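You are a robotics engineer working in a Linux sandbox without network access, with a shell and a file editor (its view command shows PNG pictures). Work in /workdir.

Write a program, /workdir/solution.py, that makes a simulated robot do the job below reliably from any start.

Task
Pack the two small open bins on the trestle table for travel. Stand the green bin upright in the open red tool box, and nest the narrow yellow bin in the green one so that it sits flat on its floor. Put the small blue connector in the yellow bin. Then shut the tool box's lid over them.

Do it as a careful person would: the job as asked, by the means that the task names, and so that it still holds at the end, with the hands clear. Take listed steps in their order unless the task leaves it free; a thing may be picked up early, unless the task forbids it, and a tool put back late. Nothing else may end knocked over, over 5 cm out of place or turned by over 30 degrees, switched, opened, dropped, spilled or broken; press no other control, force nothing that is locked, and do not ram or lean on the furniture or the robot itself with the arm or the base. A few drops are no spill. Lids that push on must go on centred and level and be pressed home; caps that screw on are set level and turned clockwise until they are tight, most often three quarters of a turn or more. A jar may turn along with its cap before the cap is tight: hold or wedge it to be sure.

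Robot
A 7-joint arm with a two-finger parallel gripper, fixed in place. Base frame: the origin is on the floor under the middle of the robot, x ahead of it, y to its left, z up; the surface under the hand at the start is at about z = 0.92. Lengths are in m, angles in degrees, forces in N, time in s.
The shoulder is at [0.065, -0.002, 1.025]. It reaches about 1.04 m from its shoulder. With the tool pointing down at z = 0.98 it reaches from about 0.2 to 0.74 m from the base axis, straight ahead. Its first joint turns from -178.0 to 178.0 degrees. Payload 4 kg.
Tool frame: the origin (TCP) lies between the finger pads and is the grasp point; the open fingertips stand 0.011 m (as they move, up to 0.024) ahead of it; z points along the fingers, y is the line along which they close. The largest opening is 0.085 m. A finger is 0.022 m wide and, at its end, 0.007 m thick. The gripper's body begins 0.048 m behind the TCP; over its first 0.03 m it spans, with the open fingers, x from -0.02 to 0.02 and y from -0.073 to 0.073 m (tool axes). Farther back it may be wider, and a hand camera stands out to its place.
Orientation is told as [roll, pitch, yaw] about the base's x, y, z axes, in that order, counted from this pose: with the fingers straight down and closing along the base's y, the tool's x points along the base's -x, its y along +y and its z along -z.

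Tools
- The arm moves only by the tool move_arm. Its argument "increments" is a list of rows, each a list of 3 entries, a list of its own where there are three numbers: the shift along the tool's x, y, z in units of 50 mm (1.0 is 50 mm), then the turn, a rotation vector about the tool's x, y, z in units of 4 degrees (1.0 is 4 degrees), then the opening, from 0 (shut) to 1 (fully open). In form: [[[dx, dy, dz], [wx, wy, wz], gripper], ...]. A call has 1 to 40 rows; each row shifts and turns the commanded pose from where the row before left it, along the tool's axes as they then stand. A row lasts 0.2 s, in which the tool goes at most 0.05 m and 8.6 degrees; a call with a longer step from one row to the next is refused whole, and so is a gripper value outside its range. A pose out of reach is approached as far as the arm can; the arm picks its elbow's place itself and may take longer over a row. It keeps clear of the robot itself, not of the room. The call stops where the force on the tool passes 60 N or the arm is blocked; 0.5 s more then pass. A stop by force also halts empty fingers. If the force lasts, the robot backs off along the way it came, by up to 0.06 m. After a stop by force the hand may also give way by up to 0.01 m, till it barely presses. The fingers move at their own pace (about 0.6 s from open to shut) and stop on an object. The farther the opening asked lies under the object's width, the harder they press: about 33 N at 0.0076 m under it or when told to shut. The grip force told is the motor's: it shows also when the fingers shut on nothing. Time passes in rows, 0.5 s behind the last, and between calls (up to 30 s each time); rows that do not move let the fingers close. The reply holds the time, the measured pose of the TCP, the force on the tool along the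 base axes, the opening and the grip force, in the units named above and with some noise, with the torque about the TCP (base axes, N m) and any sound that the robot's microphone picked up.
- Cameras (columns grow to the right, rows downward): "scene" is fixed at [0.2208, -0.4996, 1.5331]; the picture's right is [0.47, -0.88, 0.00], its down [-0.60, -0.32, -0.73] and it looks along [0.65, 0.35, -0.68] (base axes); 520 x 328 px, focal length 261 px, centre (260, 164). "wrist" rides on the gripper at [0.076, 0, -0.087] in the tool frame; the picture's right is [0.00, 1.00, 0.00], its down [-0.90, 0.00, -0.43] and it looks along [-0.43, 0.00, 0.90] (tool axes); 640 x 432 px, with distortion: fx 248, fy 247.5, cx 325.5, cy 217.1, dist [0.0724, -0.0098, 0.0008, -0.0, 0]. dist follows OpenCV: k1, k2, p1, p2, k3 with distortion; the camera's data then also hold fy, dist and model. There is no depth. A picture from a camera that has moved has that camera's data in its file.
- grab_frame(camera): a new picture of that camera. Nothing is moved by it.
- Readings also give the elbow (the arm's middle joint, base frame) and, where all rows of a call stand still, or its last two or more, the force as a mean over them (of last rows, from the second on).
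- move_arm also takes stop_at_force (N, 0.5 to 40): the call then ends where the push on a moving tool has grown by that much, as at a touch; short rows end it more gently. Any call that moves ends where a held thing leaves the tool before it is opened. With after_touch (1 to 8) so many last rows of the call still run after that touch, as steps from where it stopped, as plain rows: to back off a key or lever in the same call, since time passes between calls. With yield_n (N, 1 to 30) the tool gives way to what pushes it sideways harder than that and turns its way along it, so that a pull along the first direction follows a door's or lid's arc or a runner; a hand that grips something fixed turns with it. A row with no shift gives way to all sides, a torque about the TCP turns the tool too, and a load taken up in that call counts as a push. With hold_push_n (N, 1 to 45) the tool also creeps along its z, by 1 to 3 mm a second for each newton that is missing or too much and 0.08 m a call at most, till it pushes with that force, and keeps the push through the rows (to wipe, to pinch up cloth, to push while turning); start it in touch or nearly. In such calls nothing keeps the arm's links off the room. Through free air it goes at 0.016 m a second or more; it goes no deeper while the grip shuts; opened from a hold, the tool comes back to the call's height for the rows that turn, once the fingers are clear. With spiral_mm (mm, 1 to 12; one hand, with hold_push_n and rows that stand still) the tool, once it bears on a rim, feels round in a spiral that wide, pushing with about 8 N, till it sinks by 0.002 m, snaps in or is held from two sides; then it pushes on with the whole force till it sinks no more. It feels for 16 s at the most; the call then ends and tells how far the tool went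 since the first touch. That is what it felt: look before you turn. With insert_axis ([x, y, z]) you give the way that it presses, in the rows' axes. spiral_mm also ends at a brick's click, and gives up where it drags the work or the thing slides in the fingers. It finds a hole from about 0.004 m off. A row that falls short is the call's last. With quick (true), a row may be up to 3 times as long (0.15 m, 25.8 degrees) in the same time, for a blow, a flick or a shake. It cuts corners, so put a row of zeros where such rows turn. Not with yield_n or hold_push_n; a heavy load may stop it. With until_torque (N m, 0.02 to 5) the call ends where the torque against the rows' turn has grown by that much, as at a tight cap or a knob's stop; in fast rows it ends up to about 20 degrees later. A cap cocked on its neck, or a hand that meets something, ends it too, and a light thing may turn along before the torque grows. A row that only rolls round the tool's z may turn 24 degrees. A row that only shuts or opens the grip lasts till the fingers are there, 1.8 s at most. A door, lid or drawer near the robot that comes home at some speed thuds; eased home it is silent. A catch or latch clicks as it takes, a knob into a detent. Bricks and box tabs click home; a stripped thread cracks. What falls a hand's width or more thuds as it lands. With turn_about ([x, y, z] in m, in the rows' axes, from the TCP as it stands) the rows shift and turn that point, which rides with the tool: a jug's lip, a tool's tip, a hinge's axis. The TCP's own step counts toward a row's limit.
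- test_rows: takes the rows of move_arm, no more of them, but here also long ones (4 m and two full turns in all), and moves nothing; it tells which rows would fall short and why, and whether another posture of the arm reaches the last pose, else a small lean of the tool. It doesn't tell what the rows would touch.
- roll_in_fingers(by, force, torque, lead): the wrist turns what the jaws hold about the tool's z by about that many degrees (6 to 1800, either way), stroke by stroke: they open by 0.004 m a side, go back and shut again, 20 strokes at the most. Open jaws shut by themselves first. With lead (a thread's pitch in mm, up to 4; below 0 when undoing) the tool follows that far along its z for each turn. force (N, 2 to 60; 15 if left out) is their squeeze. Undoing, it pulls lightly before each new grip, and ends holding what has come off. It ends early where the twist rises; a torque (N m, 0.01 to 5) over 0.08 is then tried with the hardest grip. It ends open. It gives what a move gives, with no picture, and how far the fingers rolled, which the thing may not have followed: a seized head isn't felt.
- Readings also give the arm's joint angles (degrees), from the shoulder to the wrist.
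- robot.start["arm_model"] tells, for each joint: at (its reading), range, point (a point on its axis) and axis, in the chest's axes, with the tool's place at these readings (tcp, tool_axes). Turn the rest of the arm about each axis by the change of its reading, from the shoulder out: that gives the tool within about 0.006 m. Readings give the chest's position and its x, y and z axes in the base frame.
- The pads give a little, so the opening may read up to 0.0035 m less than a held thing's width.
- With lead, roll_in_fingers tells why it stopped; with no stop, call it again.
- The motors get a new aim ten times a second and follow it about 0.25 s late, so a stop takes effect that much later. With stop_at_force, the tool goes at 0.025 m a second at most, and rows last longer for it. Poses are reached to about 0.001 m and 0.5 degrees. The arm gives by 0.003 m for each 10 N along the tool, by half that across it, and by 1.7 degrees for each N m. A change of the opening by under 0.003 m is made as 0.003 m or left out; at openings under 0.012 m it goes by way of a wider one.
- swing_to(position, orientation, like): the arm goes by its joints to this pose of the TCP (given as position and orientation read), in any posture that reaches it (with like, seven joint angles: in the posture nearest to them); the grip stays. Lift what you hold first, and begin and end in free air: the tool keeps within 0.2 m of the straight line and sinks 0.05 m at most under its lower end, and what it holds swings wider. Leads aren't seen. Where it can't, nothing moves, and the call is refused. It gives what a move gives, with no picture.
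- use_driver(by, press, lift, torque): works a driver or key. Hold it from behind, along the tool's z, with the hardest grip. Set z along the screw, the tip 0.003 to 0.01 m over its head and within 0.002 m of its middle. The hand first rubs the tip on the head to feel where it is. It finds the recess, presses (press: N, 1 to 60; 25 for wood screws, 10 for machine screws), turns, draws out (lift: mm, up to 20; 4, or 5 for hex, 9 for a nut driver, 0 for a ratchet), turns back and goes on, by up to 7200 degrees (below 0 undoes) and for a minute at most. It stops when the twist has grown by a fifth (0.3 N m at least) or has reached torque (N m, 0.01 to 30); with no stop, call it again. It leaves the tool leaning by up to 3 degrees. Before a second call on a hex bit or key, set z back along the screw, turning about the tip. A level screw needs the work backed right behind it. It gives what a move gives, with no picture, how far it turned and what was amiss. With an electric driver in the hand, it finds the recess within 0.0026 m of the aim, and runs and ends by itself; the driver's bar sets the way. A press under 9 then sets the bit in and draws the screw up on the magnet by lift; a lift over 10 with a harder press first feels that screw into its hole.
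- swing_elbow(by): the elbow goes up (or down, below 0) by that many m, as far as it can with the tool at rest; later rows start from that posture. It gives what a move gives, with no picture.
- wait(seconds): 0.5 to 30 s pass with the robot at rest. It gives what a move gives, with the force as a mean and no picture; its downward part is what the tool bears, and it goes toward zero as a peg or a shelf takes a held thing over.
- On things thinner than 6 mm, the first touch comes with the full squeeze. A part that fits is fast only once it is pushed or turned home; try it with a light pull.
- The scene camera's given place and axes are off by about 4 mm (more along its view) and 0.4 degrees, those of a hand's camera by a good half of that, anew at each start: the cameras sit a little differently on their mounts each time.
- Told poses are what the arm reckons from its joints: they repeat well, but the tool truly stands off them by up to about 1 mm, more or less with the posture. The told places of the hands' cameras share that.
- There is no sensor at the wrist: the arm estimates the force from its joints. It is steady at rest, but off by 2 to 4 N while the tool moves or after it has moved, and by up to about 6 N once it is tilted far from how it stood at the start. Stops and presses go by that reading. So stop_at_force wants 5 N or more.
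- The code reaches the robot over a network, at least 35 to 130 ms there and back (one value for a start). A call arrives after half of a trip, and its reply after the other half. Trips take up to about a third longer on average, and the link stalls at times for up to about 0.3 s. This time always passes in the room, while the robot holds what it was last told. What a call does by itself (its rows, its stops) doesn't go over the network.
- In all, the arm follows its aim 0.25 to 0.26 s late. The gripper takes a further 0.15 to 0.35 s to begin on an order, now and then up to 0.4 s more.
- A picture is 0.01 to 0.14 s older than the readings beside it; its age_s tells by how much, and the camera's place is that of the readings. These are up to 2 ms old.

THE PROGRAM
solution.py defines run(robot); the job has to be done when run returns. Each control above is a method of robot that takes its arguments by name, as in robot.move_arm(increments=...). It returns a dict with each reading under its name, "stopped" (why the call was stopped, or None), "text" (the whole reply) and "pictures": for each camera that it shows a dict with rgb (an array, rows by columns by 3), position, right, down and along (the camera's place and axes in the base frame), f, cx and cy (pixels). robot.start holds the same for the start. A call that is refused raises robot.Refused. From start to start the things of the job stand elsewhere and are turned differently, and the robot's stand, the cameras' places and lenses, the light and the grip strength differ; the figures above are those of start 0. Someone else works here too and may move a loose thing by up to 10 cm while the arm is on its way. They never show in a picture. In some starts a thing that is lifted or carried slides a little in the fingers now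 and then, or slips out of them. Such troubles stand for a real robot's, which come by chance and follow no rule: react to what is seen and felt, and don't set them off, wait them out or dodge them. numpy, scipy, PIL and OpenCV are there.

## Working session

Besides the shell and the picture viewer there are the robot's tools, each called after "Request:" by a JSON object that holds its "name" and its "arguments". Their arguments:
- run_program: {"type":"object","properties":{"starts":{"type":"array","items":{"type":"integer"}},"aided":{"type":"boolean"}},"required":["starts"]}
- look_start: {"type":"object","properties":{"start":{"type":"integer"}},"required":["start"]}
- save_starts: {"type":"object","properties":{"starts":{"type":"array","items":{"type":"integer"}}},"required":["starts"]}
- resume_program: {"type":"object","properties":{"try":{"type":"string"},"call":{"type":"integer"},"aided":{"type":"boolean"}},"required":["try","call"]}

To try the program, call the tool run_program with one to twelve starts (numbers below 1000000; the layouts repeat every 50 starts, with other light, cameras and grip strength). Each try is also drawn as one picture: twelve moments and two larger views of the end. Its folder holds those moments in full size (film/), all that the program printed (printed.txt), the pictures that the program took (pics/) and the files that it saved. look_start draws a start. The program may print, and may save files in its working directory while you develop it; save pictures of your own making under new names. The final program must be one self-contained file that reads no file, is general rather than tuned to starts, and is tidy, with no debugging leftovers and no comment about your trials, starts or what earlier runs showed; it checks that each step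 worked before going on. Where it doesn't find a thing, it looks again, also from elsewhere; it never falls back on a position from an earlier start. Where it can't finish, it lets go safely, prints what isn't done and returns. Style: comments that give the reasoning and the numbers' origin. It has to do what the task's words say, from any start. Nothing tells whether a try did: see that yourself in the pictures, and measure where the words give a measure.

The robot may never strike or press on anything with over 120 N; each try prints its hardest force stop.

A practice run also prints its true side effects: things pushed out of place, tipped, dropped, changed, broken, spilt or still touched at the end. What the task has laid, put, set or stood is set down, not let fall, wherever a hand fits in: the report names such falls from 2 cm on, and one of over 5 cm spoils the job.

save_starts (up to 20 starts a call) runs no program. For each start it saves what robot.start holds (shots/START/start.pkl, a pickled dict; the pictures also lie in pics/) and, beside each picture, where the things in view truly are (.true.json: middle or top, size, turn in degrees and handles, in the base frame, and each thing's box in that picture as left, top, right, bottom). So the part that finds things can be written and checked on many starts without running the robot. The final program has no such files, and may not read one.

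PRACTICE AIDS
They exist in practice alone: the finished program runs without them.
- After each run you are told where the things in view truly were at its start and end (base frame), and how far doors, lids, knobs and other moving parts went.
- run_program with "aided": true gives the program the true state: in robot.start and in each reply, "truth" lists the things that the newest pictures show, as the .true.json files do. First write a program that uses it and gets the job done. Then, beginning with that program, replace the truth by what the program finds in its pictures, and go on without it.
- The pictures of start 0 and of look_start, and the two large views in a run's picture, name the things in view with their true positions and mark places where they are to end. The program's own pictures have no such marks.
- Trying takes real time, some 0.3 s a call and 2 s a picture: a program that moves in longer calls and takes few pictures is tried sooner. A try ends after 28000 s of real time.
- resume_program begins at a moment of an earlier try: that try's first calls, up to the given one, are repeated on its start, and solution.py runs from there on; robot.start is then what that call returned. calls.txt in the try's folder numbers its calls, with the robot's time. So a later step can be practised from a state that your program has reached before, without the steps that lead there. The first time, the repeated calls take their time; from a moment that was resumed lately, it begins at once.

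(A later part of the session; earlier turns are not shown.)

View /workdir/dev/m1.png

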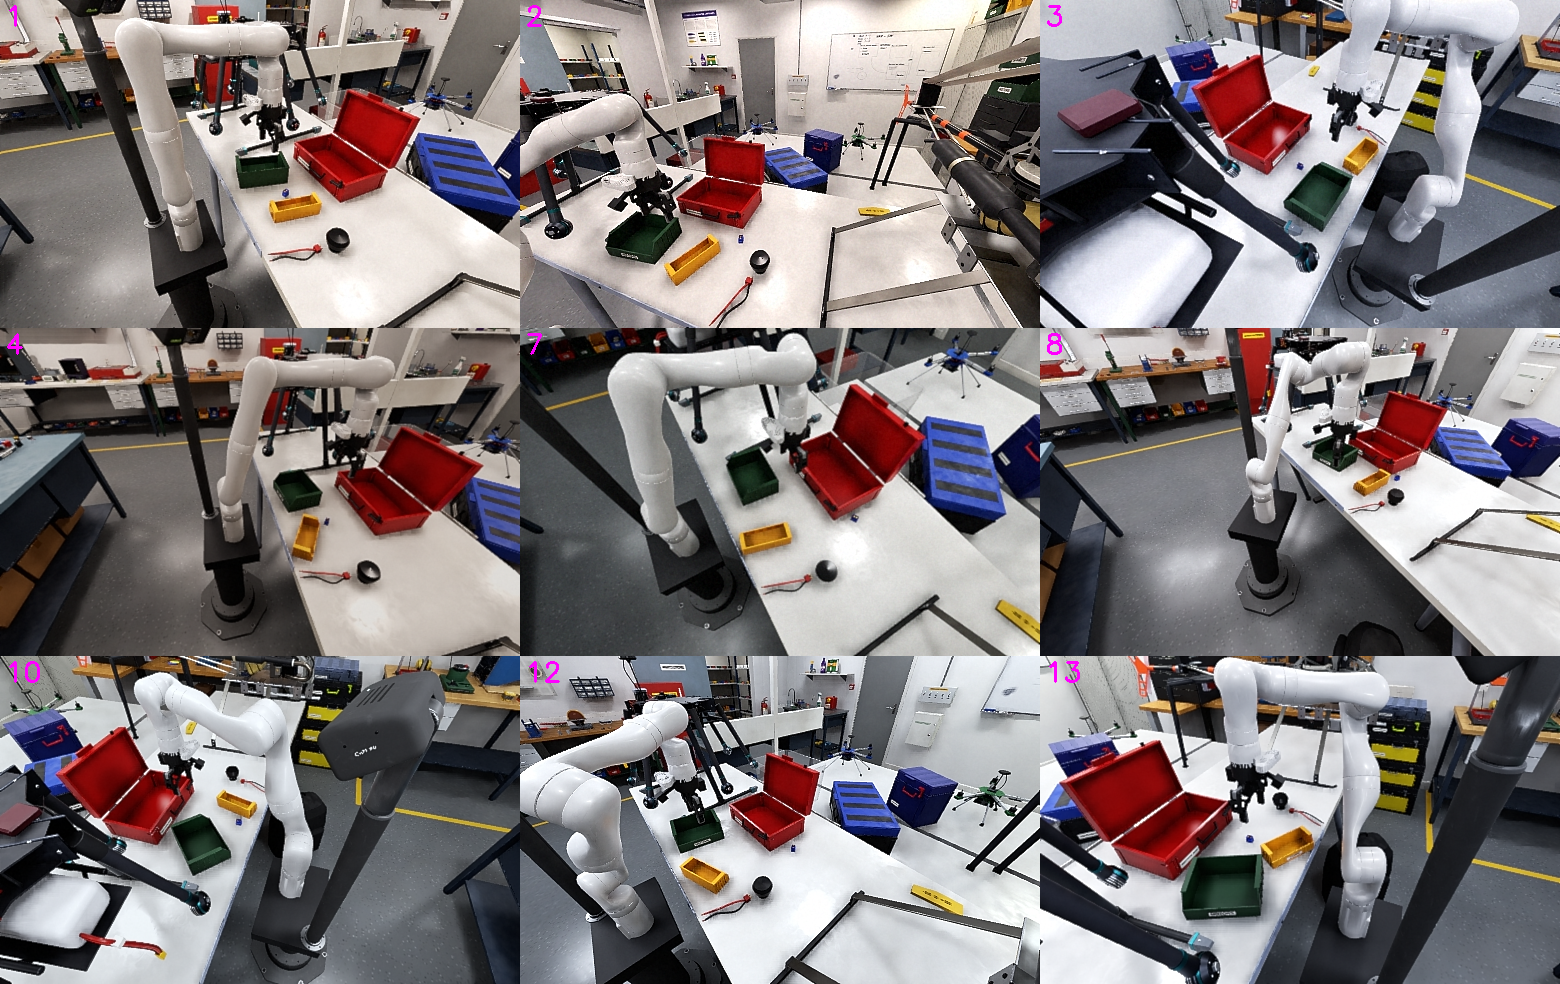

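View /workdir/dev/m2.png

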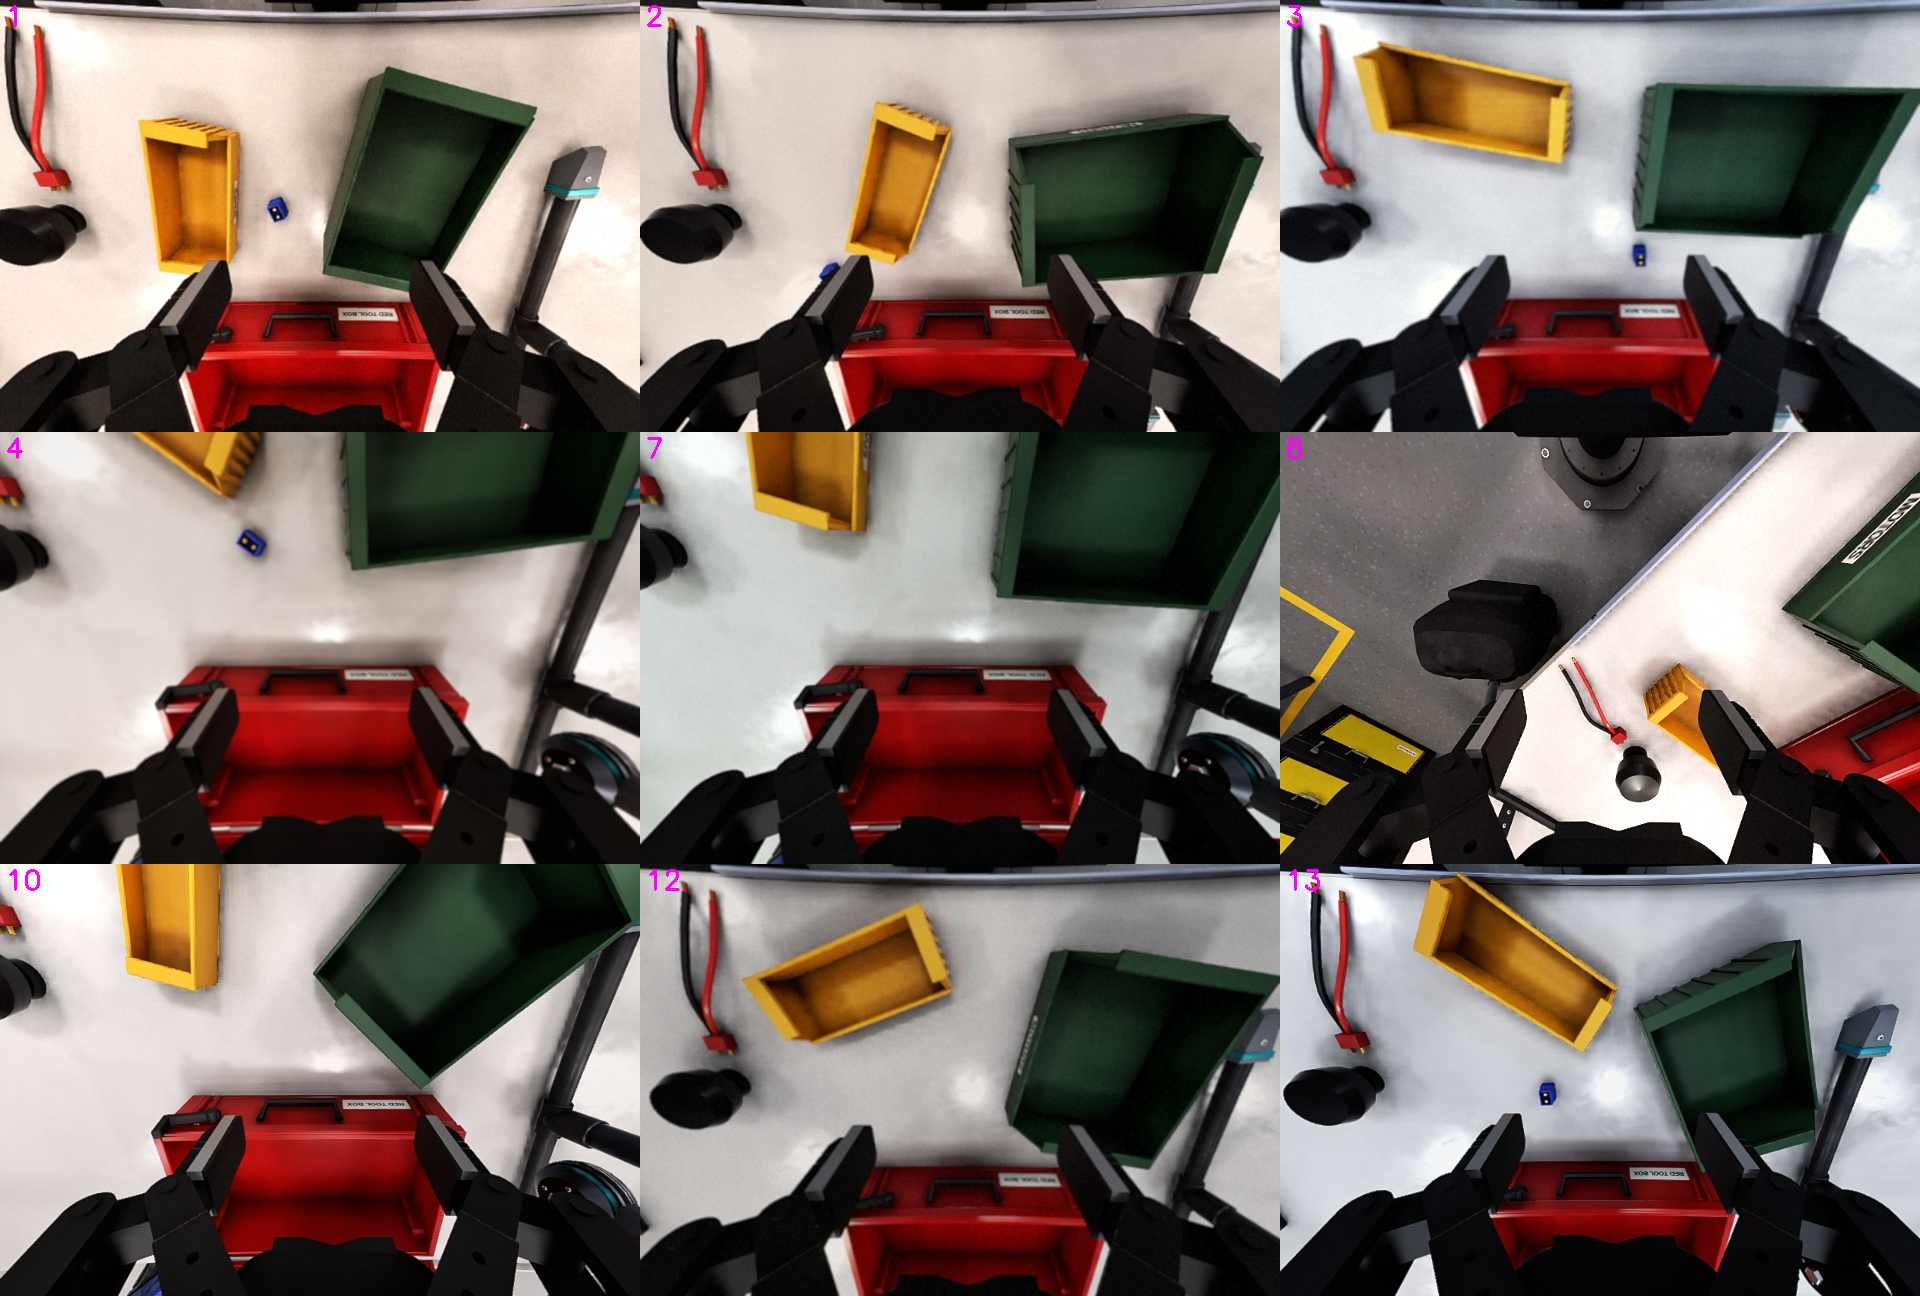

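```bash
cd /workdir; cat > dev/base.py <<'E'
import numpy as np, cv2, pickle
from scipy.spatial.transform import Rotation as Rot
R0=np.diag([-1.,1.,-1.])
def rpy(r,p,y): return Rot.from_euler('xyz',[r,p,y],degrees=True).as_matrix()@R0
def pose(r): return np.array(r['position']),rpy(*r['orientation'])
def rows_between(p,R,p1,R1,g,step=0.045,turn=8.0):
    rv=Rot.from_matrix(R.T@R1).as_rotvec()
    n=max(1,int(np.ceil(max(np.linalg.norm(p1-p)/step,np.degrees(np.linalg.norm(rv))/turn))))
    rows=[]
    for i in range(n):
        Ri=R@Rot.from_rotvec(rv*i/n).as_matrix()
        rows.append([list(Ri.T@(p1-p)/n/0.05),list(np.degrees(rv)/n/4),g])
    return rows
class Arm:
    def __init__(s,robot): s.r=robot; s.last=robot.start; s.g=1.0; s.log=[]
    def go(s,p1,R1,g=None,step=0.045,turn=8.0,**kw):
        if g is not None: s.g=g
        p,R=pose(s.last)
        rows=rows_between(p,R,np.array(p1,float),R1,s.g,step,turn)
        for k in range(0,len(rows),40):
            s.last=s.r.move_arm(increments=rows[k:k+40],**kw)
        L=s.last; s.log.append(L)
        p,R=pose(L)
        print('go',np.round(p1,4),'->',L['position'],L['orientation'],'err',np.round((p-p1)*1000,1),np.round(np.degrees(Rot.from_matrix(R@R1.T).as_rotvec()),1),L['stopped'],'F',L['force'],'w',L['grip_width'],'q',L['joint angles'],'el',L['elbow'],'t',L['time'],list(L.get('pictures',{})))
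        return L
E
cat dev/base.py > solution.py; cat >> solution.py <<'E'
def run(robot):
    a=Arm(robot)
    print([t['name'] for t in robot.start['truth']] if isinstance(robot.start['truth'],list) else robot.start['truth'])
    # green (0.41,0.103), yellow (0.371,-0.148)
    L=a.go([0.45,0.08,1.09],rpy(0,0,0)); print(L['text']); print(L.keys())
    a.go([0.43,0.08,1.06],rpy(0,0,45))
    a.go([0.41,0.06,1.06],rpy(0,0,90))
    a.go([0.41,0.0,1.05],rpy(0,0,90))
    a.go([0.39,-0.12,1.03],rpy(0,0,56))
    a.go([0.39,-0.15,1.03],rpy(0,0,0))
    a.go([0.39,-0.17,1.03],rpy(0,0,-34))
    a.go([0.37,-0.17,1.03],rpy(0,0,-90))
    a.go([0.37,-0.17,1.03],rpy(0,0,-124))
    a.go([0.40,0.0,1.06],rpy(0,0,-90))
    a.go([0.41,0.09,1.06],rpy(0,0,-90))
    a.go([0.5,-0.05,1.12],rpy(0,0,0))
    a.go([0.58,-0.106,1.05],rpy(0,0,0))
    a.go([0.62,-0.05,1.15],rpy(0,-20,0))
    a.go([0.72,-0.05,1.12],rpy(0,-20,0))
    a.go([0.74,-0.05,1.2],rpy(0,-50,0))
    a.go([0.80,-0.05,1.3],rpy(0,-70,0))
    a.go([0.88,-0.05,1.3],rpy(0,-70,0))
    a.go([0.6,-0.05,1.25],rpy(0,-70,0),g=0)
    pickle.dump(a.log,open('log.pkl','wb'))
E
```

```text
(no output)
```

Request:
{"name": "run_program", "arguments": {"starts": [0], "aided": true}}

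```text
start 0: the program ran to its end; ended at 32 s after 19 calls; force stops 0; side effects: none; picture: runs/003_start0/film.png
truly, at the start (base frame, m): parts bin middle [0.41, 0.103, 0.96], turned -176.0 degrees; red tool box inside top [0.73, -0.05, 0.927], turned -90.0 degrees; parts bin middle [0.371, -0.148, 0.947], turned 146.0 degrees; battery connector middle [0.56, -0.106, 0.932], turned -165.0 degrees; red tool box lid middle [0.878, -0.05, 1.105], turned to 100.0 degrees (shut 0.0, open 100.0); red tool box latch middle [0.62, -0.185, 0.994], turned to 80.0 degrees (shut 0.0, open 80.0); hexacopter fourth motor middle [0.324, 0.311, 1.044], turned to 0.0 degrees (shut 0.0, open 360.0); battery lead middle [0.371, -0.319, 0.93], turned -90.0 degrees; right folding arm middle [0.381, 0.355, 1.193], turned to -0.0 degrees (shut 0.0, open 70.0); satellite antenna middle [0.49, -0.35, 0.949], turned -90.0 degrees; hexacopter fifth motor middle [0.679, 0.202, 1.039], turned to 0.0 degrees (shut 0.0, open 360.0); red tool box middle [0.72, -0.05, 0.964], turned -90.0 degrees; far right folding arm middle [0.656, 0.263, 1.195], turned to -0.0 degrees (shut 0.0, open 72.0)
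truly, at the end (base frame, m): parts bin middle [0.41, 0.103, 0.96], turned -176.0 degrees; red tool box inside top [0.73, -0.05, 0.927], turned -90.0 degrees; parts bin middle [0.371, -0.148, 0.947], turned 146.0 degrees; battery connector middle [0.56, -0.106, 0.932], turned -165.0 degrees; red tool box lid middle [0.878, -0.05, 1.105], turned to 100.0 degrees (shut 0.0, open 100.0); red tool box latch middle [0.62, -0.185, 0.994], turned to 80.0 degrees (shut 0.0, open 80.0); far right folding arm middle [0.656, 0.263, 1.195], turned to -0.0 degrees (shut 0.0, open 72.0); red tool box middle [0.72, -0.05, 0.964], turned -90.0 degrees; hexacopter fifth motor middle [0.679, 0.202, 1.039], turned to 0.0 degrees (shut 0.0, open 360.0); satellite antenna middle [0.49, -0.35, 0.949], turned -90.0 degrees
truly, parts that move: red tool box lid turns from 0 (shut) to 100 (open) degrees: 100 at the start, 100 to 100 on the way, 100 at the end; red tool box latch turns from 0 (shut) to 80 (open) degrees: 80 at the start, 80 to 80 on the way, 80 at the end; hexacopter fourth motor turns from 0 (shut) to 360 (open) degrees: 0 at the start, 0 to 0 on the way, 0 at the end; right folding arm turns from 0 (shut) to 70 (open) degrees: -0 at the start, -0 to -0 on the way, -0 at the end; hexacopter fifth motor turns from 0 (shut) to 360 (open) degrees: 0 at the start, 0 to 0 on the way, 0 at the end; far right folding arm turns from 0 (shut) to 72 (open) degrees: -0 at the start, -0 to -0 on the way, -0 at the end; far left folding arm turns from 0 (shut) to 64 (open) degrees: -0 at the start, -0 to -0 on the way, -0 at the end
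 0.37 -0.17  1.03] -> [0.3688, -0.1702, 1.0291] [0.1, 0.0, -98.7] err [-1.2 -0.2 -0.9] [-0.  -0.1 25.3] None F [-1.7, 1.3, -1.3] w 0.0853 q [18.1, 65.1, 129.1, 103.0, -52.6, 117.5, -175.3] el [0.43, 0.104, 1.1981] t 14.6 []
go [0.4  0.   1.06] -> [0.3688, -0.1603, 1.0303] [0.1, 0.0, -98.2] err [ -31.2 -160.3  -29.7] [-0.  -0.1 -8.2] None F [-2.6, -0.8, -0.3] w 0.0853 q [19.7, 65.1, 129.9, 103.6, -52.0, 117.8, -175.4] el [0.4269, 0.1141, 1.1982] t 15.3 []
go [0.41 0.09 1.06] -> [0.3685, -0.1501, 1.0306] [0.3, -0.1, -97.4] err [ -41.5 -240.1  -29.4] [-0.1 -0.3 -7.4] None F [-1.3, -0.8, 0.4] w 0.0853 q [21.4, 65.2, 130.8, 104.4, -51.5, 117.9, -175.1] el [0.4228, 0.1251, 1.197] t 16.1 []
go [ 0.5  -0.05  1.12] -> [0.5002, -0.0502, 1.1205] [0.0, 0.0, 0.0] err [ 0.2 -0.2  0.5] [0. 0. 0.] None F [-2.7, 1.9, 0.6] w 0.0853 q [38.3, 38.6, 93.8, 73.0, -40.2, 105.5, -136.2] el [0.2772, 0.1561, 1.3501] t 19.3 []
go [ 0.58  -0.106  1.05 ] -> [0.5804, -0.1058, 1.0498] [0.1, 0.2, -0.1] err [ 0.4  0.2 -0.2] [ 0.1  0.2 -0.1] None F [-2.6, 0.6, -0.8] w 0.0853 q [21.8, 48.0, 82.8, 64.9, -48.8, 101.7, -135.4] el [0.3589, 0.1079, 1.301] t 20.5 []
go [ 0.62 -0.05  1.15] -> [0.6188, -0.0493, 1.1503] [-0.2, -20.3, 0.1] err [-1.2  0.7  0.3] [-0.2 -0.3  0. ] None F [-1.8, -1.1, 0.8] w 0.0853 q [35.9, 38.2, 90.9, 68.6, -53.4, 91.6, -140.9] el [0.282, 0.146, 1.3521] t 21.8 []
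go [ 0.72 -0.05  1.12] -> [0.7198, -0.0494, 1.1212] [0.1, -20.1, 0.0] err [-0.2  0.6  1.2] [ 0.1 -0.1  0. ] None F [-2.5, 0.5, 0.1] w 0.0853 q [20.6, 48.2, 82.0, 48.1, -63.1, 94.3, -150.6] el [0.3608, 0.1021, 1.3009] t 23.8 []
go [ 0.74 -0.05  1.2 ] -> [0.7406, -0.0502, 1.1988] [-0.2, -50.0, 0.1] err [ 0.6 -0.2 -1.2] [-0.1 -0.  -0.1] None F [-2.6, -0.7, -0.5] w 0.0853 q [39.2, 37.8, 89.0, 78.1, -74.0, 62.7, -131.1] el [0.271, 0.1571, 1.3531] t 25.9 []
go [ 0.8  -0.05  1.3 ] -> [0.8001, -0.0503, 1.3005] [0.3, -69.8, 0.0] err [ 0.1 -0.3  0.5] [0.1 0.2 0.3] None F [-1.4, -3.9, -1.1] w 0.0853 q [37.4, 36.6, 86.0, 75.2, -90.3, 49.9, -122.7] el [0.2699, 0.1461, 1.3591] t 27.1 []
go [ 0.88 -0.05  1.3 ] -> [0.879, -0.0497, 1.3008] [0.7, -70.1, -0.9] err [-1.   0.3  0.8] [ 0.2 -0.1 -0.2] None F [-2.0, -0.8, -0.2] w 0.0853 q [25.3, 45.2, 81.6, 56.9, -91.4, 50.6, -135.4] el [0.339, 0.1199, 1.317] t 28.9 []
go [ 0.6  -0.05  1.25] -> [0.6017, -0.0518, 1.2492] [0.3, -69.9, 0.0] err [ 1.7 -1.8 -0.8] [0.1 0.1 0.3] None F [-0.1, -1.7, -1.4] w 0.0 q [81.4, 24.9, 124.5, 113.9, -91.4, 48.9, -96.2] el [0.102, 0.177, 1.404] t 31.6 []
```

```bash
cd /workdir; ls -R runs/003_start0 | head -40; cat runs/003_start0/printed.txt | head -40; head -30 runs/003_start0/calls.txt | cut -c1-200
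```

```text
runs/003_start0:
calls.txt
film
film.png
log.pkl
pics
printed.txt
solution.py

runs/003_start0/film:
00_0s.png
01_6s.png
02_6s.png
03_11s.png
04_11s.png
05_19s.png
06_19s.png
07_26s.png
08_26s.png
09_32s.png
10_32s.png
11_32s.png

runs/003_start0/pics:
000_scene.json
000_scene.png
000_wrist.json
000_wrist.png
['parts bin', 'red tool box inside', 'parts bin', 'battery connector', 'red tool box lid', 'red tool box latch', 'hexacopter fourth motor', 'battery lead', 'right folding arm', 'satellite antenna', 'hexacopter fifth motor', 'red tool box', 'far right folding arm']
go [0.45 0.08 1.09] -> [0.4507, 0.0801, 1.089] [-0.2, 0.1, 0.0] err [ 0.7  0.1 -1. ] [-0.2  0.1  0. ] None F [-1.1, 0.8, 0.0] w 0.0853 q [63.8, 43.8, 107.4, 86.5, -42.8, 104.5, -143.4] el [0.2029, 0.2589, 1.3239] t 1.4 []
time: 1.4
position: [0.4507, 0.0801, 1.089]
orientation: [-0.2, 0.1, 0.0]
force: [-1.1, 0.8, 0.0]
ft_torque: [-0.12, -0.38, -0.14]
grip_width: 0.0853
grasp_force: 0.1
joint angles: [63.8, 43.8, 107.4, 86.5, -42.8, 104.5, -143.4]
elbow: [0.2029, 0.2589, 1.3239]
joints allow a turn about the tool's z of: [40.0, -360.0]
chest position: [0.0, 0.0001, 1.025]
chest axes: [[1.0, 0.0, 0.0], [0.0, 1.0, 0.0], [0.0, 0.0, 1.0]]
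dict_keys(['stopped', 'text', 'time', 'position', 'orientation', 'force', 'ft_torque', 'grip_width', 'grasp_force', 'joint angles', 'elbow', "joints allow a turn about the tool's z of", 'chest position', 'chest axes', 'truth', 'pictures'])
go [0.43 0.08 1.06] -> [0.4295, 0.0802, 1.0604] [0.3, -0.3, 45.1] err [-0.5  0.2  0.4] [0.4 0.  0.1] None F [-0.2, 0.2, 0.3] w 0.0853 q [70.9, 34.4, 98.7, 94.8, -34.3, 91.1, -105.9] el [0.152, 0.2252, 1.368] t 3.2 []
go [0.41 0.06 1.06] -> [0.4106, 0.0594, 1.0601] [-0.2, 0.1, 90.0] err [ 0.6 -0.6  0.1] [-0.1 -0.2  0. ] None F [-0.5, -0.2, -0.5] w 0.0853 q [75.4, 21.9, 91.1, 98.5, -22.1, 82.4, -71.2] el [0.1131, 0.1551, 1.4131] t 5.0 []
go [0.41 0.   1.05] -> [0.4095, -0.0002, 1.0504] [-0.1, -0.1, 89.8] err [-0.5 -0.2  0.4] [ 0.1 -0.1 -0.2] None F [-1.8, -0.4, 0.6] w 0.0853 q [66.6, 19.4, 88.9, 100.8, -19.8, 79.4, -64.2] el [0.129, 0.1289, 1.4201] t 6.0 []
go [ 0.39 -0.12  1.03] -> [0.3901, -0.1197, 1.0311] [0.0, 0.1, 56.0] err [0.1 0.3 1.1] [-0.1  0.1  0. ] None F [-3.2, -0.8, 1.2] w 0.0853 q [44.9, 24.4, 91.4, 103.2, -24.8, 78.6, -72.1] el [0.1961, 0.1178, 1.4049] t 7.6 []
go [ 0.39 -0.15  1.03] -> [0.3901, -0.1501, 1.0307] [-0.2, -0.1, 0.1] err [ 0.1 -0.1  0.7] [-0.2 -0.1  0.1] None F [-2.2, 2.3, 1.1] w 0.0853 q [36.5, 37.2, 101.8, 101.6, -36.4, 87.5, -110.1] el [0.2758, 0.1439, 1.3559] t 9.8 []
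go [ 0.39 -0.17  1.03] -> [0.3902, -0.1702, 1.0297] [-0.2, 0.3, -34.0] err [ 0.2 -0.2 -0.3] [0.  0.4 0. ] None F [-0.8, -0.1, -1.7] w 0.0853 q [29.5, 45.2, 107.0, 99.9, -42.5, 94.8, -134.4] el [0.3298, 0.137, 1.317] t 11.4 []
go [ 0.37 -0.17  1.03] -> [0.37, -0.17, 1.0299] [0.1, -0.3, -90.1] err [ 0.   0.  -0.1] [-0.3 -0.1 -0.1] None F [-1.7, 1.5, 0.5] w 0.0853 q [24.4, 56.7, 120.9, 103.0, -48.7, 106.8, -175.5] el [0.389, 0.1332, 1.2511] t 13.6 []
go [ 0.37 -0.17  1.03] -> [0.3688, -0.1702, 1.0291] [0.1, 0.0, -98.7] err [-1.2 -0.2 -0.9] [-0.  -0.1 25.3] None F [-1.7, 1.3, -1.3] w 0.0853 q [18.1, 65.1, 129.1, 103.0, -52.6, 117.5, -175.3] el [0.43, 0.104, 1.1981] t 14.6 []
go [0.4  0.   1.06] -> [0.3688, -0.1603, 1.0303] [0.1, 0.0, -98.2] err [ -31.2 -160.3  -29.7] [-0.  -0.1 -8.2] None F [-2.6, -0.8, -0.3] w 0.0853 q [19.7, 65.1, 129.9, 103.6, -52.0, 117.8, -175.4] el [0.4269, 0.1141, 1.1982] t 15.3 []
go [0.41 0.09 1.06] -> [0.3685, -0.1501, 1.0306] [0.3, -0.1, -97.4] err [ -41.5 -240.1  -29.4] [-0.1 -0.3 -7.4] None F [-1.3, -0.8, 0.4] w 0.0853 q [21.4, 65.2, 130.8, 104.4, -51.5, 117.9, -175.1] el [0.4228, 0.1251, 1.197] t 16.1 []
go [ 0.5  -0.05  1.12] -> [0.5002, -0.0502, 1.1205] [0.0, 0.0, 0.0] err [ 0.2 -0.2  0.5] [0. 0. 0.] None F [-2.7, 1.9, 0.6] w 0.0853 q [38.3, 38.6, 93.8, 73.0, -40.2, 105.5, -136.2] el [0.2772, 0.1561, 1.3501] t 19.3 []
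go [ 0.58  -0.106  1.05 ] -> [0.5804, -0.1058, 1.0498] [0.1, 0.2, -0.1] err [ 0.4  0.2 -0.2] [ 0.1  0.2 -0.1] None F [-2.6, 0.6, -0.8] w 0.0853 q [21.8, 48.0, 82.8, 64.9, -48.8, 101.7, -135.4] el [0.3589, 0.1079, 1.301] t 20.5 []
go [ 0.62 -0.05  1.15] -> [0.6188, -0.0493, 1.1503] [-0.2, -20.3, 0.1] err [-1.2  0.7  0.3] [-0.2 -0.3  0. ] None F [-1.8, -1.1, 0.8] w 0.0853 q [35.9, 38.2, 90.9, 68.6, -53.4, 91.6, -140.9] el [0.282, 0.146, 1.3521] t 21.8 []
go [ 0.72 -0.05  1.12] -> [0.7198, -0.0494, 1.1212] [0.1, -20.1, 0.0] err [-0.2  0.6  1.2] [ 0.1 -0.1  0. ] None F [-2.5, 0.5, 0.1] w 0.0853 q [20.6, 48.2, 82.0, 48.1, -63.1, 94.3, -150.6] el [0.3608, 0.1021, 1.3009] t 23.8 []
go [ 0.74 -0.05  1.2 ] -> [0.7406, -0.0502, 1.1988] [-0.2, -50.0, 0.1] err [ 0.6 -0.2 -1.2] [-0.1 -0.  -0.1] None F [-2.6, -0.7, -0.5] w 0.0853 q [39.2, 37.8, 89.0, 78.1, -74.0, 62.7, -131.1] el [0.271, 0.1571, 1.3531] t 25.9 []
go [ 0.8  -0.05  1.3 ] -> [0.8001, -0.0503, 1.3005] [0.3, -69.8, 0.0] err [ 0.1 -0.3  0.5] [0.1 0.2 0.3] None F [-1.4, -3.9, -1.1] w 0.0853 q [37.4, 36.6, 86.0, 75.2, -90.3, 49.9, -122.7] el [0.2699, 0.1461, 1.3591] t 27.1 []
go [ 0.88 -0.05  1.3 ] -> [0.879, -0.0497, 1.3008] [0.7, -70.1, -0.9] err [-1.   0.3  0.8] [ 0.2 -0.1 -0.2] None F [-2.0, -0.8, -0.2] w 0.0853 q [25.3, 45.2, 81.6, 56.9, -91.4, 50.6, -135.4] el [0.339, 0.1199, 1.317] t 28.9 []
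go [ 0.6  -0.05  1.25] -> [0.6017, -0.0518, 1.2492] [0.3, -69.9, 0.0] err [ 1.7 -1.8 -0.8] [0.1 0.1 0.3] None F [-0.1, -1.7, -1.4] w 0.0 q [81.4, 24.9, 124.5, 113.9, -91.4, 48.9, -96.2] el [0.102, 0.177, 1.404] t 31.6 []
1 1.4 s move_arm
2 3.2 s move_arm
3 5.0 s move_arm
4 6.0 s move_arm
5 7.6 s move_arm
6 9.8 s move_arm
7 11.4 s move_arm
8 13.6 s move_arm
9 14.6 s move_arm
10 15.3 s move_arm
11 16.1 s move_arm
12 19.3 s move_arm
13 20.5 s move_arm
14 21.8 s move_arm
15 23.8 s move_arm
16 25.9 s move_arm
17 27.1 s move_arm
18 28.9 s move_arm
19 31.6 s move_arm
```

View /workdir/runs/003_start0/film.png

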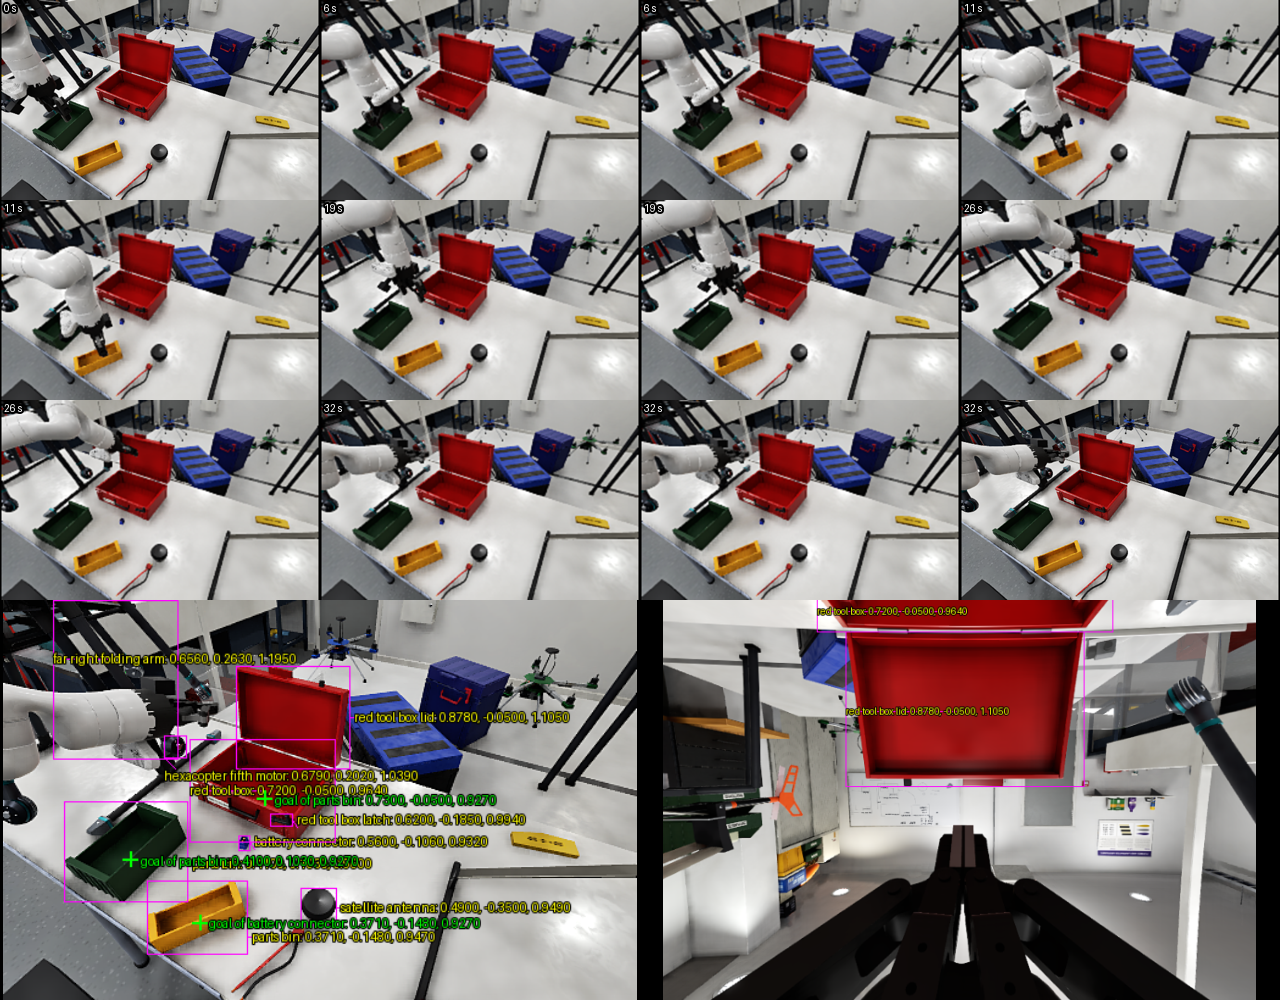

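```bash
cd /workdir; cat >> dev/base.py <<'E'
def snap(a,cam='wrist'):
    r=a.r.grab_frame(camera=cam); a.pics=getattr(a,'pics',[]); a.pics.append(r); return r
E
cat dev/base.py > solution.py; cat >> solution.py <<'E'
def run(robot):
    a=Arm(robot)
    def v(p,r,p_,y,g=None):
        a.go(p,rpy(r,p_,y),g); snap(a)
    v([0.47,0.09,1.06],0,0,0,0)
    v([0.45,0.09,1.04],0,0,45)
    v([0.41,0.06,1.04],0,0,90)
    v([0.41,0.11,1.04],0,0,90)
    v([0.38,0.10,1.04],0,0,135)
    v([0.37,0.10,1.04],0,0,180)
    v([0.39,0.07,1.04],0,0,225)
    v([0.41,0.08,1.04],0,0,270)
    v([0.41,0.02,1.04],0,0,270)
    v([0.37,-0.15,1.02],0,0,270)
    v([0.35,-0.17,1.0],0,0,236)
    v([0.33,-0.14,1.0],0,0,190)
    v([0.35,-0.135,1.0],0,0,146)
    v([0.37,-0.135,1.0],0,0,100)
    v([0.385,-0.13,1.0],0,0,56)
    v([0.40,-0.15,1.0],0,0,10)
    v([0.39,-0.16,1.0],0,0,-34)
    a.go([0.45,-0.13,1.06],rpy(0,0,0))
    v([0.565,-0.106,1.0],0,0,0)
    v([0.56,-0.106,0.98],0,0,75)
    a.go([0.55,-0.106,1.08],rpy(0,0,60))
    v([0.62,-0.05,1.15],0,-10,0)
    v([0.72,-0.05,1.12],0,-20,0)
    v([0.68,-0.05,1.08],0,0,90)
    a.go([0.65,-0.05,1.12],rpy(0,0,0))
    v([0.74,-0.05,1.2],0,-50,0)
    v([0.80,-0.05,1.3],0,-70,0)
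    v([0.88,-0.05,1.32],0,-50,0)
    v([0.92,-0.05,1.33],0,-55,0)
    pickle.dump(a.pics,open('pics.pkl','wb'))
E
```

```text
(no output)
```

Request:
{"name": "run_program", "arguments": {"starts": [0], "aided": true}}

```text
start 0: the program ran to its end; ended at 53 s after 55 calls; force stops 0; side effects: none; picture: runs/004_start0/film.png
truly, at the start (base frame, m): parts bin middle [0.41, 0.103, 0.96], turned -176.0 degrees; red tool box inside top [0.73, -0.05, 0.927], turned -90.0 degrees; parts bin middle [0.371, -0.148, 0.947], turned 146.0 degrees; battery connector middle [0.56, -0.106, 0.932], turned -165.0 degrees; red tool box lid middle [0.878, -0.05, 1.105], turned to 100.0 degrees (shut 0.0, open 100.0); red tool box latch middle [0.62, -0.185, 0.994], turned to 80.0 degrees (shut 0.0, open 80.0); hexacopter fourth motor middle [0.324, 0.311, 1.044], turned to 0.0 degrees (shut 0.0, open 360.0); battery lead middle [0.371, -0.319, 0.93], turned -90.0 degrees; right folding arm middle [0.381, 0.355, 1.193], turned to -0.0 degrees (shut 0.0, open 70.0); satellite antenna middle [0.49, -0.35, 0.949], turned -90.0 degrees; hexacopter fifth motor middle [0.679, 0.202, 1.039], turned to 0.0 degrees (shut 0.0, open 360.0); red tool box middle [0.72, -0.05, 0.964], turned -90.0 degrees; far right folding arm middle [0.656, 0.263, 1.195], turned to -0.0 degrees (shut 0.0, open 72.0)
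truly, at the end (base frame, m): parts bin middle [0.41, 0.103, 0.96], turned -176.0 degrees; red tool box inside top [0.73, -0.05, 0.927], turned -90.0 degrees; parts bin middle [0.459, -0.128, 0.947], turned 145.0 degrees; battery connector middle [0.56, -0.106, 0.932], turned -165.0 degrees; red tool box lid middle [0.878, -0.05, 1.105], turned to 100.0 degrees (shut 0.0, open 100.0); red tool box middle [0.72, -0.05, 0.964], turned -90.0 degrees; far right folding arm middle [0.656, 0.263, 1.195], turned to -0.0 degrees (shut 0.0, open 72.0); hexacopter fifth motor middle [0.679, 0.202, 1.039], turned to 0.0 degrees (shut 0.0, open 360.0); red tool box latch middle [0.62, -0.185, 0.994], turned to 80.0 degrees (shut 0.0, open 80.0)
truly, parts that move: red tool box lid turns from 0 (shut) to 100 (open) degrees: 100 at the start, 100 to 100 on the way, 100 at the end; red tool box latch turns from 0 (shut) to 80 (open) degrees: 80 at the start, 80 to 80 on the way, 80 at the end; hexacopter fourth motor turns from 0 (shut) to 360 (open) degrees: 0 at the start, 0 to 0 on the way, 0 at the end; right folding arm turns from 0 (shut) to 70 (open) degrees: -0 at the start, -0 to -0 on the way, -0 at the end; hexacopter fifth motor turns from 0 (shut) to 360 (open) degrees: 0 at the start, 0 to 0 on the way, 0 at the end; far right folding arm turns from 0 (shut) to 72 (open) degrees: -0 at the start, -0 to -0 on the way, -0 at the end
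.152, 1.3129] t 31.4 []
go [ 0.565 -0.106  1.   ] -> [0.5647, -0.106, 0.9994] [0.2, 0.3, -0.1] err [-0.3  0.  -0.6] [ 0.2  0.3 -0.1] None F [0.3, -1.0, 0.3] w 0.0 q [25.8, 56.1, 93.8, 75.9, -57.4, 101.3, -125.7] el [0.3829, 0.143, 1.2541] t 32.6 []
go [ 0.56  -0.106  0.98 ] -> [0.5603, -0.1061, 0.9813] [-0.6, -0.2, 74.9] err [ 0.3 -0.1  1.3] [ 0.  -0.6 -0.1] None F [-1.8, 1.2, 1.6] w 0.0 q [26.2, 48.8, 80.8, 80.0, -48.5, 89.4, -54.8] el [0.3521, 0.1321, 1.2971] t 35.3 []
go [ 0.55  -0.106  1.08 ] -> [0.5495, -0.1055, 1.0799] [0.1, 0.3, 60.3] err [-0.5  0.5 -0.1] [-0.2  0.2  0.3] None F [-1.6, 0.5, 0.9] w 0.0 q [24.8, 44.4, 86.2, 67.5, -45.5, 103.4, -73.1] el [0.3359, 0.1149, 1.3208] t 36.7 []
go [ 0.62 -0.05  1.15] -> [0.6209, -0.0507, 1.1494] [-0.1, -10.0, -0.1] err [ 0.9 -0.7 -0.6] [-0.1  0.  -0.1] None F [-1.0, -0.3, 0.9] w 0.0 q [24.8, 42.4, 84.9, 52.3, -53.0, 105.4, -147.4] el [0.326, 0.1109, 1.331] t 38.9 []
go [ 0.72 -0.05  1.12] -> [0.7194, -0.0497, 1.1203] [0.0, -19.6, -0.3] err [-0.6  0.3  0.3] [ 0.   0.4 -0.3] None F [-2.8, -0.1, 0.4] w 0.0 q [20.1, 48.1, 80.8, 47.2, -62.1, 94.5, -151.5] el [0.3619, 0.0989, 1.301] t 40.2 []
go [ 0.68 -0.05  1.08] -> [0.6814, -0.0497, 1.08] [-0.4, -0.1, 90.1] err [1.4 0.3 0. ] [ 0.1 -0.4  0.1] None F [-0.7, 1.0, 0.0] w 0.0 q [7.1, 53.6, 65.2, 24.9, -53.0, 112.9, -72.5] el [0.4011, 0.0328, 1.2699] t 43.4 []
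go [ 0.65 -0.05  1.12] -> [0.6493, -0.0497, 1.1194] [-0.1, -0.2, 0.3] err [-0.7  0.3 -0.6] [-0.1 -0.2  0.3] None F [-0.3, 0.9, 0.4] w 0.0 q [10.5, 50.6, 76.1, 28.7, -58.1, 117.6, -158.3] el [0.3859, 0.05, 1.2871] t 46.5 []
go [ 0.74 -0.05  1.2 ] -> [0.7404, -0.0509, 1.1993] [0.2, -49.9, -0.5] err [ 0.4 -0.9 -0.7] [ 0.1  0.1 -0.3] None F [-2.9, -2.5, -1.4] w 0.0 q [38.6, 34.9, 84.0, 77.9, -69.2, 58.9, -133.1] el [0.259, 0.1451, 1.366] t 48.7 []
go [ 0.8  -0.05  1.3 ] -> [0.8003, -0.0496, 1.3004] [-0.2, -69.4, 0.3] err [0.3 0.4 0.4] [-0.1  0.6  0.1] None F [-2.3, -1.6, -2.0] w 0.0 q [36.4, 33.3, 79.6, 74.7, -84.6, 45.5, -123.7] el [0.257, 0.132, 1.373] t 50.0 []
go [ 0.88 -0.05  1.32] -> [0.8667, -0.0507, 1.3164] [-0.1, -53.9, 0.2] err [-13.3  -0.7  -3.6] [-0.1 -3.9  0.1] None F [-3.4, -1.5, -0.8] w 0.0 q [1.3, 47.5, 76.1, 10.3, -77.3, 76.2, -170.5] el [0.3741, -0.0029, 1.3049] t 52.0 []
go [ 0.92 -0.05  1.33] -> [0.8703, -0.0498, 1.3171] [-0.1, -54.0, 0.2] err [-49.7   0.2 -12.9] [-0.1  1.   0.1] None F [-0.7, 0.3, -1.3] w 0.0 q [-3.0, 48.6, 74.9, 2.3, -78.0, 77.0, -175.2] el [0.3788, -0.0269, 1.2979] t 53.0 []
```

```bash
cd /workdir; cat > dev/m.py <<'E'
import pickle,cv2,numpy as np,sys,glob
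# usage: m.py out ncols files...
out=sys.argv[1]; n=int(sys.argv[2]); ims=[]
for f in sys.argv[3:]:
    im=cv2.imread(f); 
    if im.shape[:2]!=(432,640): im=cv2.resize(im,(640,432))
    cv2.putText(im,f.split('/')[-1][:10],(5,425),0,0.7,(255,0,255),2); ims.append(im)
while len(ims)%n: ims.append(ims[0]*0)
cv2.imwrite(out,np.vstack([np.hstack(ims[k:k+n]) for k in range(0,len(ims),n)]))
E
ls runs/004_start0/pics/*.png | tr '\n' ' '; F=($(ls runs/004_start0/pics/*wrist.png)); python3 dev/m.py dev/m1.png 3 ${F[@]:1:9};  python3 dev/m.py dev/m2.png 3 ${F[@]:10:9}; python3 dev/m.py dev/m3.png 3 ${F[@]:19:9}
python3 -c "
import pickle
for r in pickle.load(open('runs/004_start0/pics.pkl','rb')):
    print(r['time'],r['position'],r['orientation'],[t['centre'] for t in r['truth'] if t['name']=='parts bin'], r['pictures']['wrist']['age_s'])
"
```

```text
runs/004_start0/pics/000_scene.png runs/004_start0/pics/000_wrist.png runs/004_start0/pics/002_wrist.png runs/004_start0/pics/004_wrist.png runs/004_start0/pics/007_wrist.png runs/004_start0/pics/009_wrist.png runs/004_start0/pics/011_wrist.png runs/004_start0/pics/013_wrist.png runs/004_start0/pics/016_wrist.png runs/004_start0/pics/018_wrist.png runs/004_start0/pics/020_wrist.png runs/004_start0/pics/022_wrist.png runs/004_start0/pics/025_wrist.png runs/004_start0/pics/027_wrist.png runs/004_start0/pics/029_wrist.png runs/004_start0/pics/032_wrist.png runs/004_start0/pics/034_wrist.png runs/004_start0/pics/036_wrist.png runs/004_start0/pics/039_wrist.png runs/004_start0/pics/042_wrist.png runs/004_start0/pics/045_wrist.png runs/004_start0/pics/048_wrist.png runs/004_start0/pics/050_wrist.png runs/004_start0/pics/053_wrist.png runs/004_start0/pics/057_wrist.png runs/004_start0/pics/059_wrist.png runs/004_start0/pics/061_wrist.png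 runs/004_start0/pics/063_wrist.png Traceback (most recent call last):
  File "<string>", line 4, in <module>
    print(r['time'],r['position'],r['orientation'],[t['centre'] for t in r['truth'] if t['name']=='parts bin'], r['pictures']['wrist']['age_s'])
          ~^^^^^^^^
KeyError: 'time'
```

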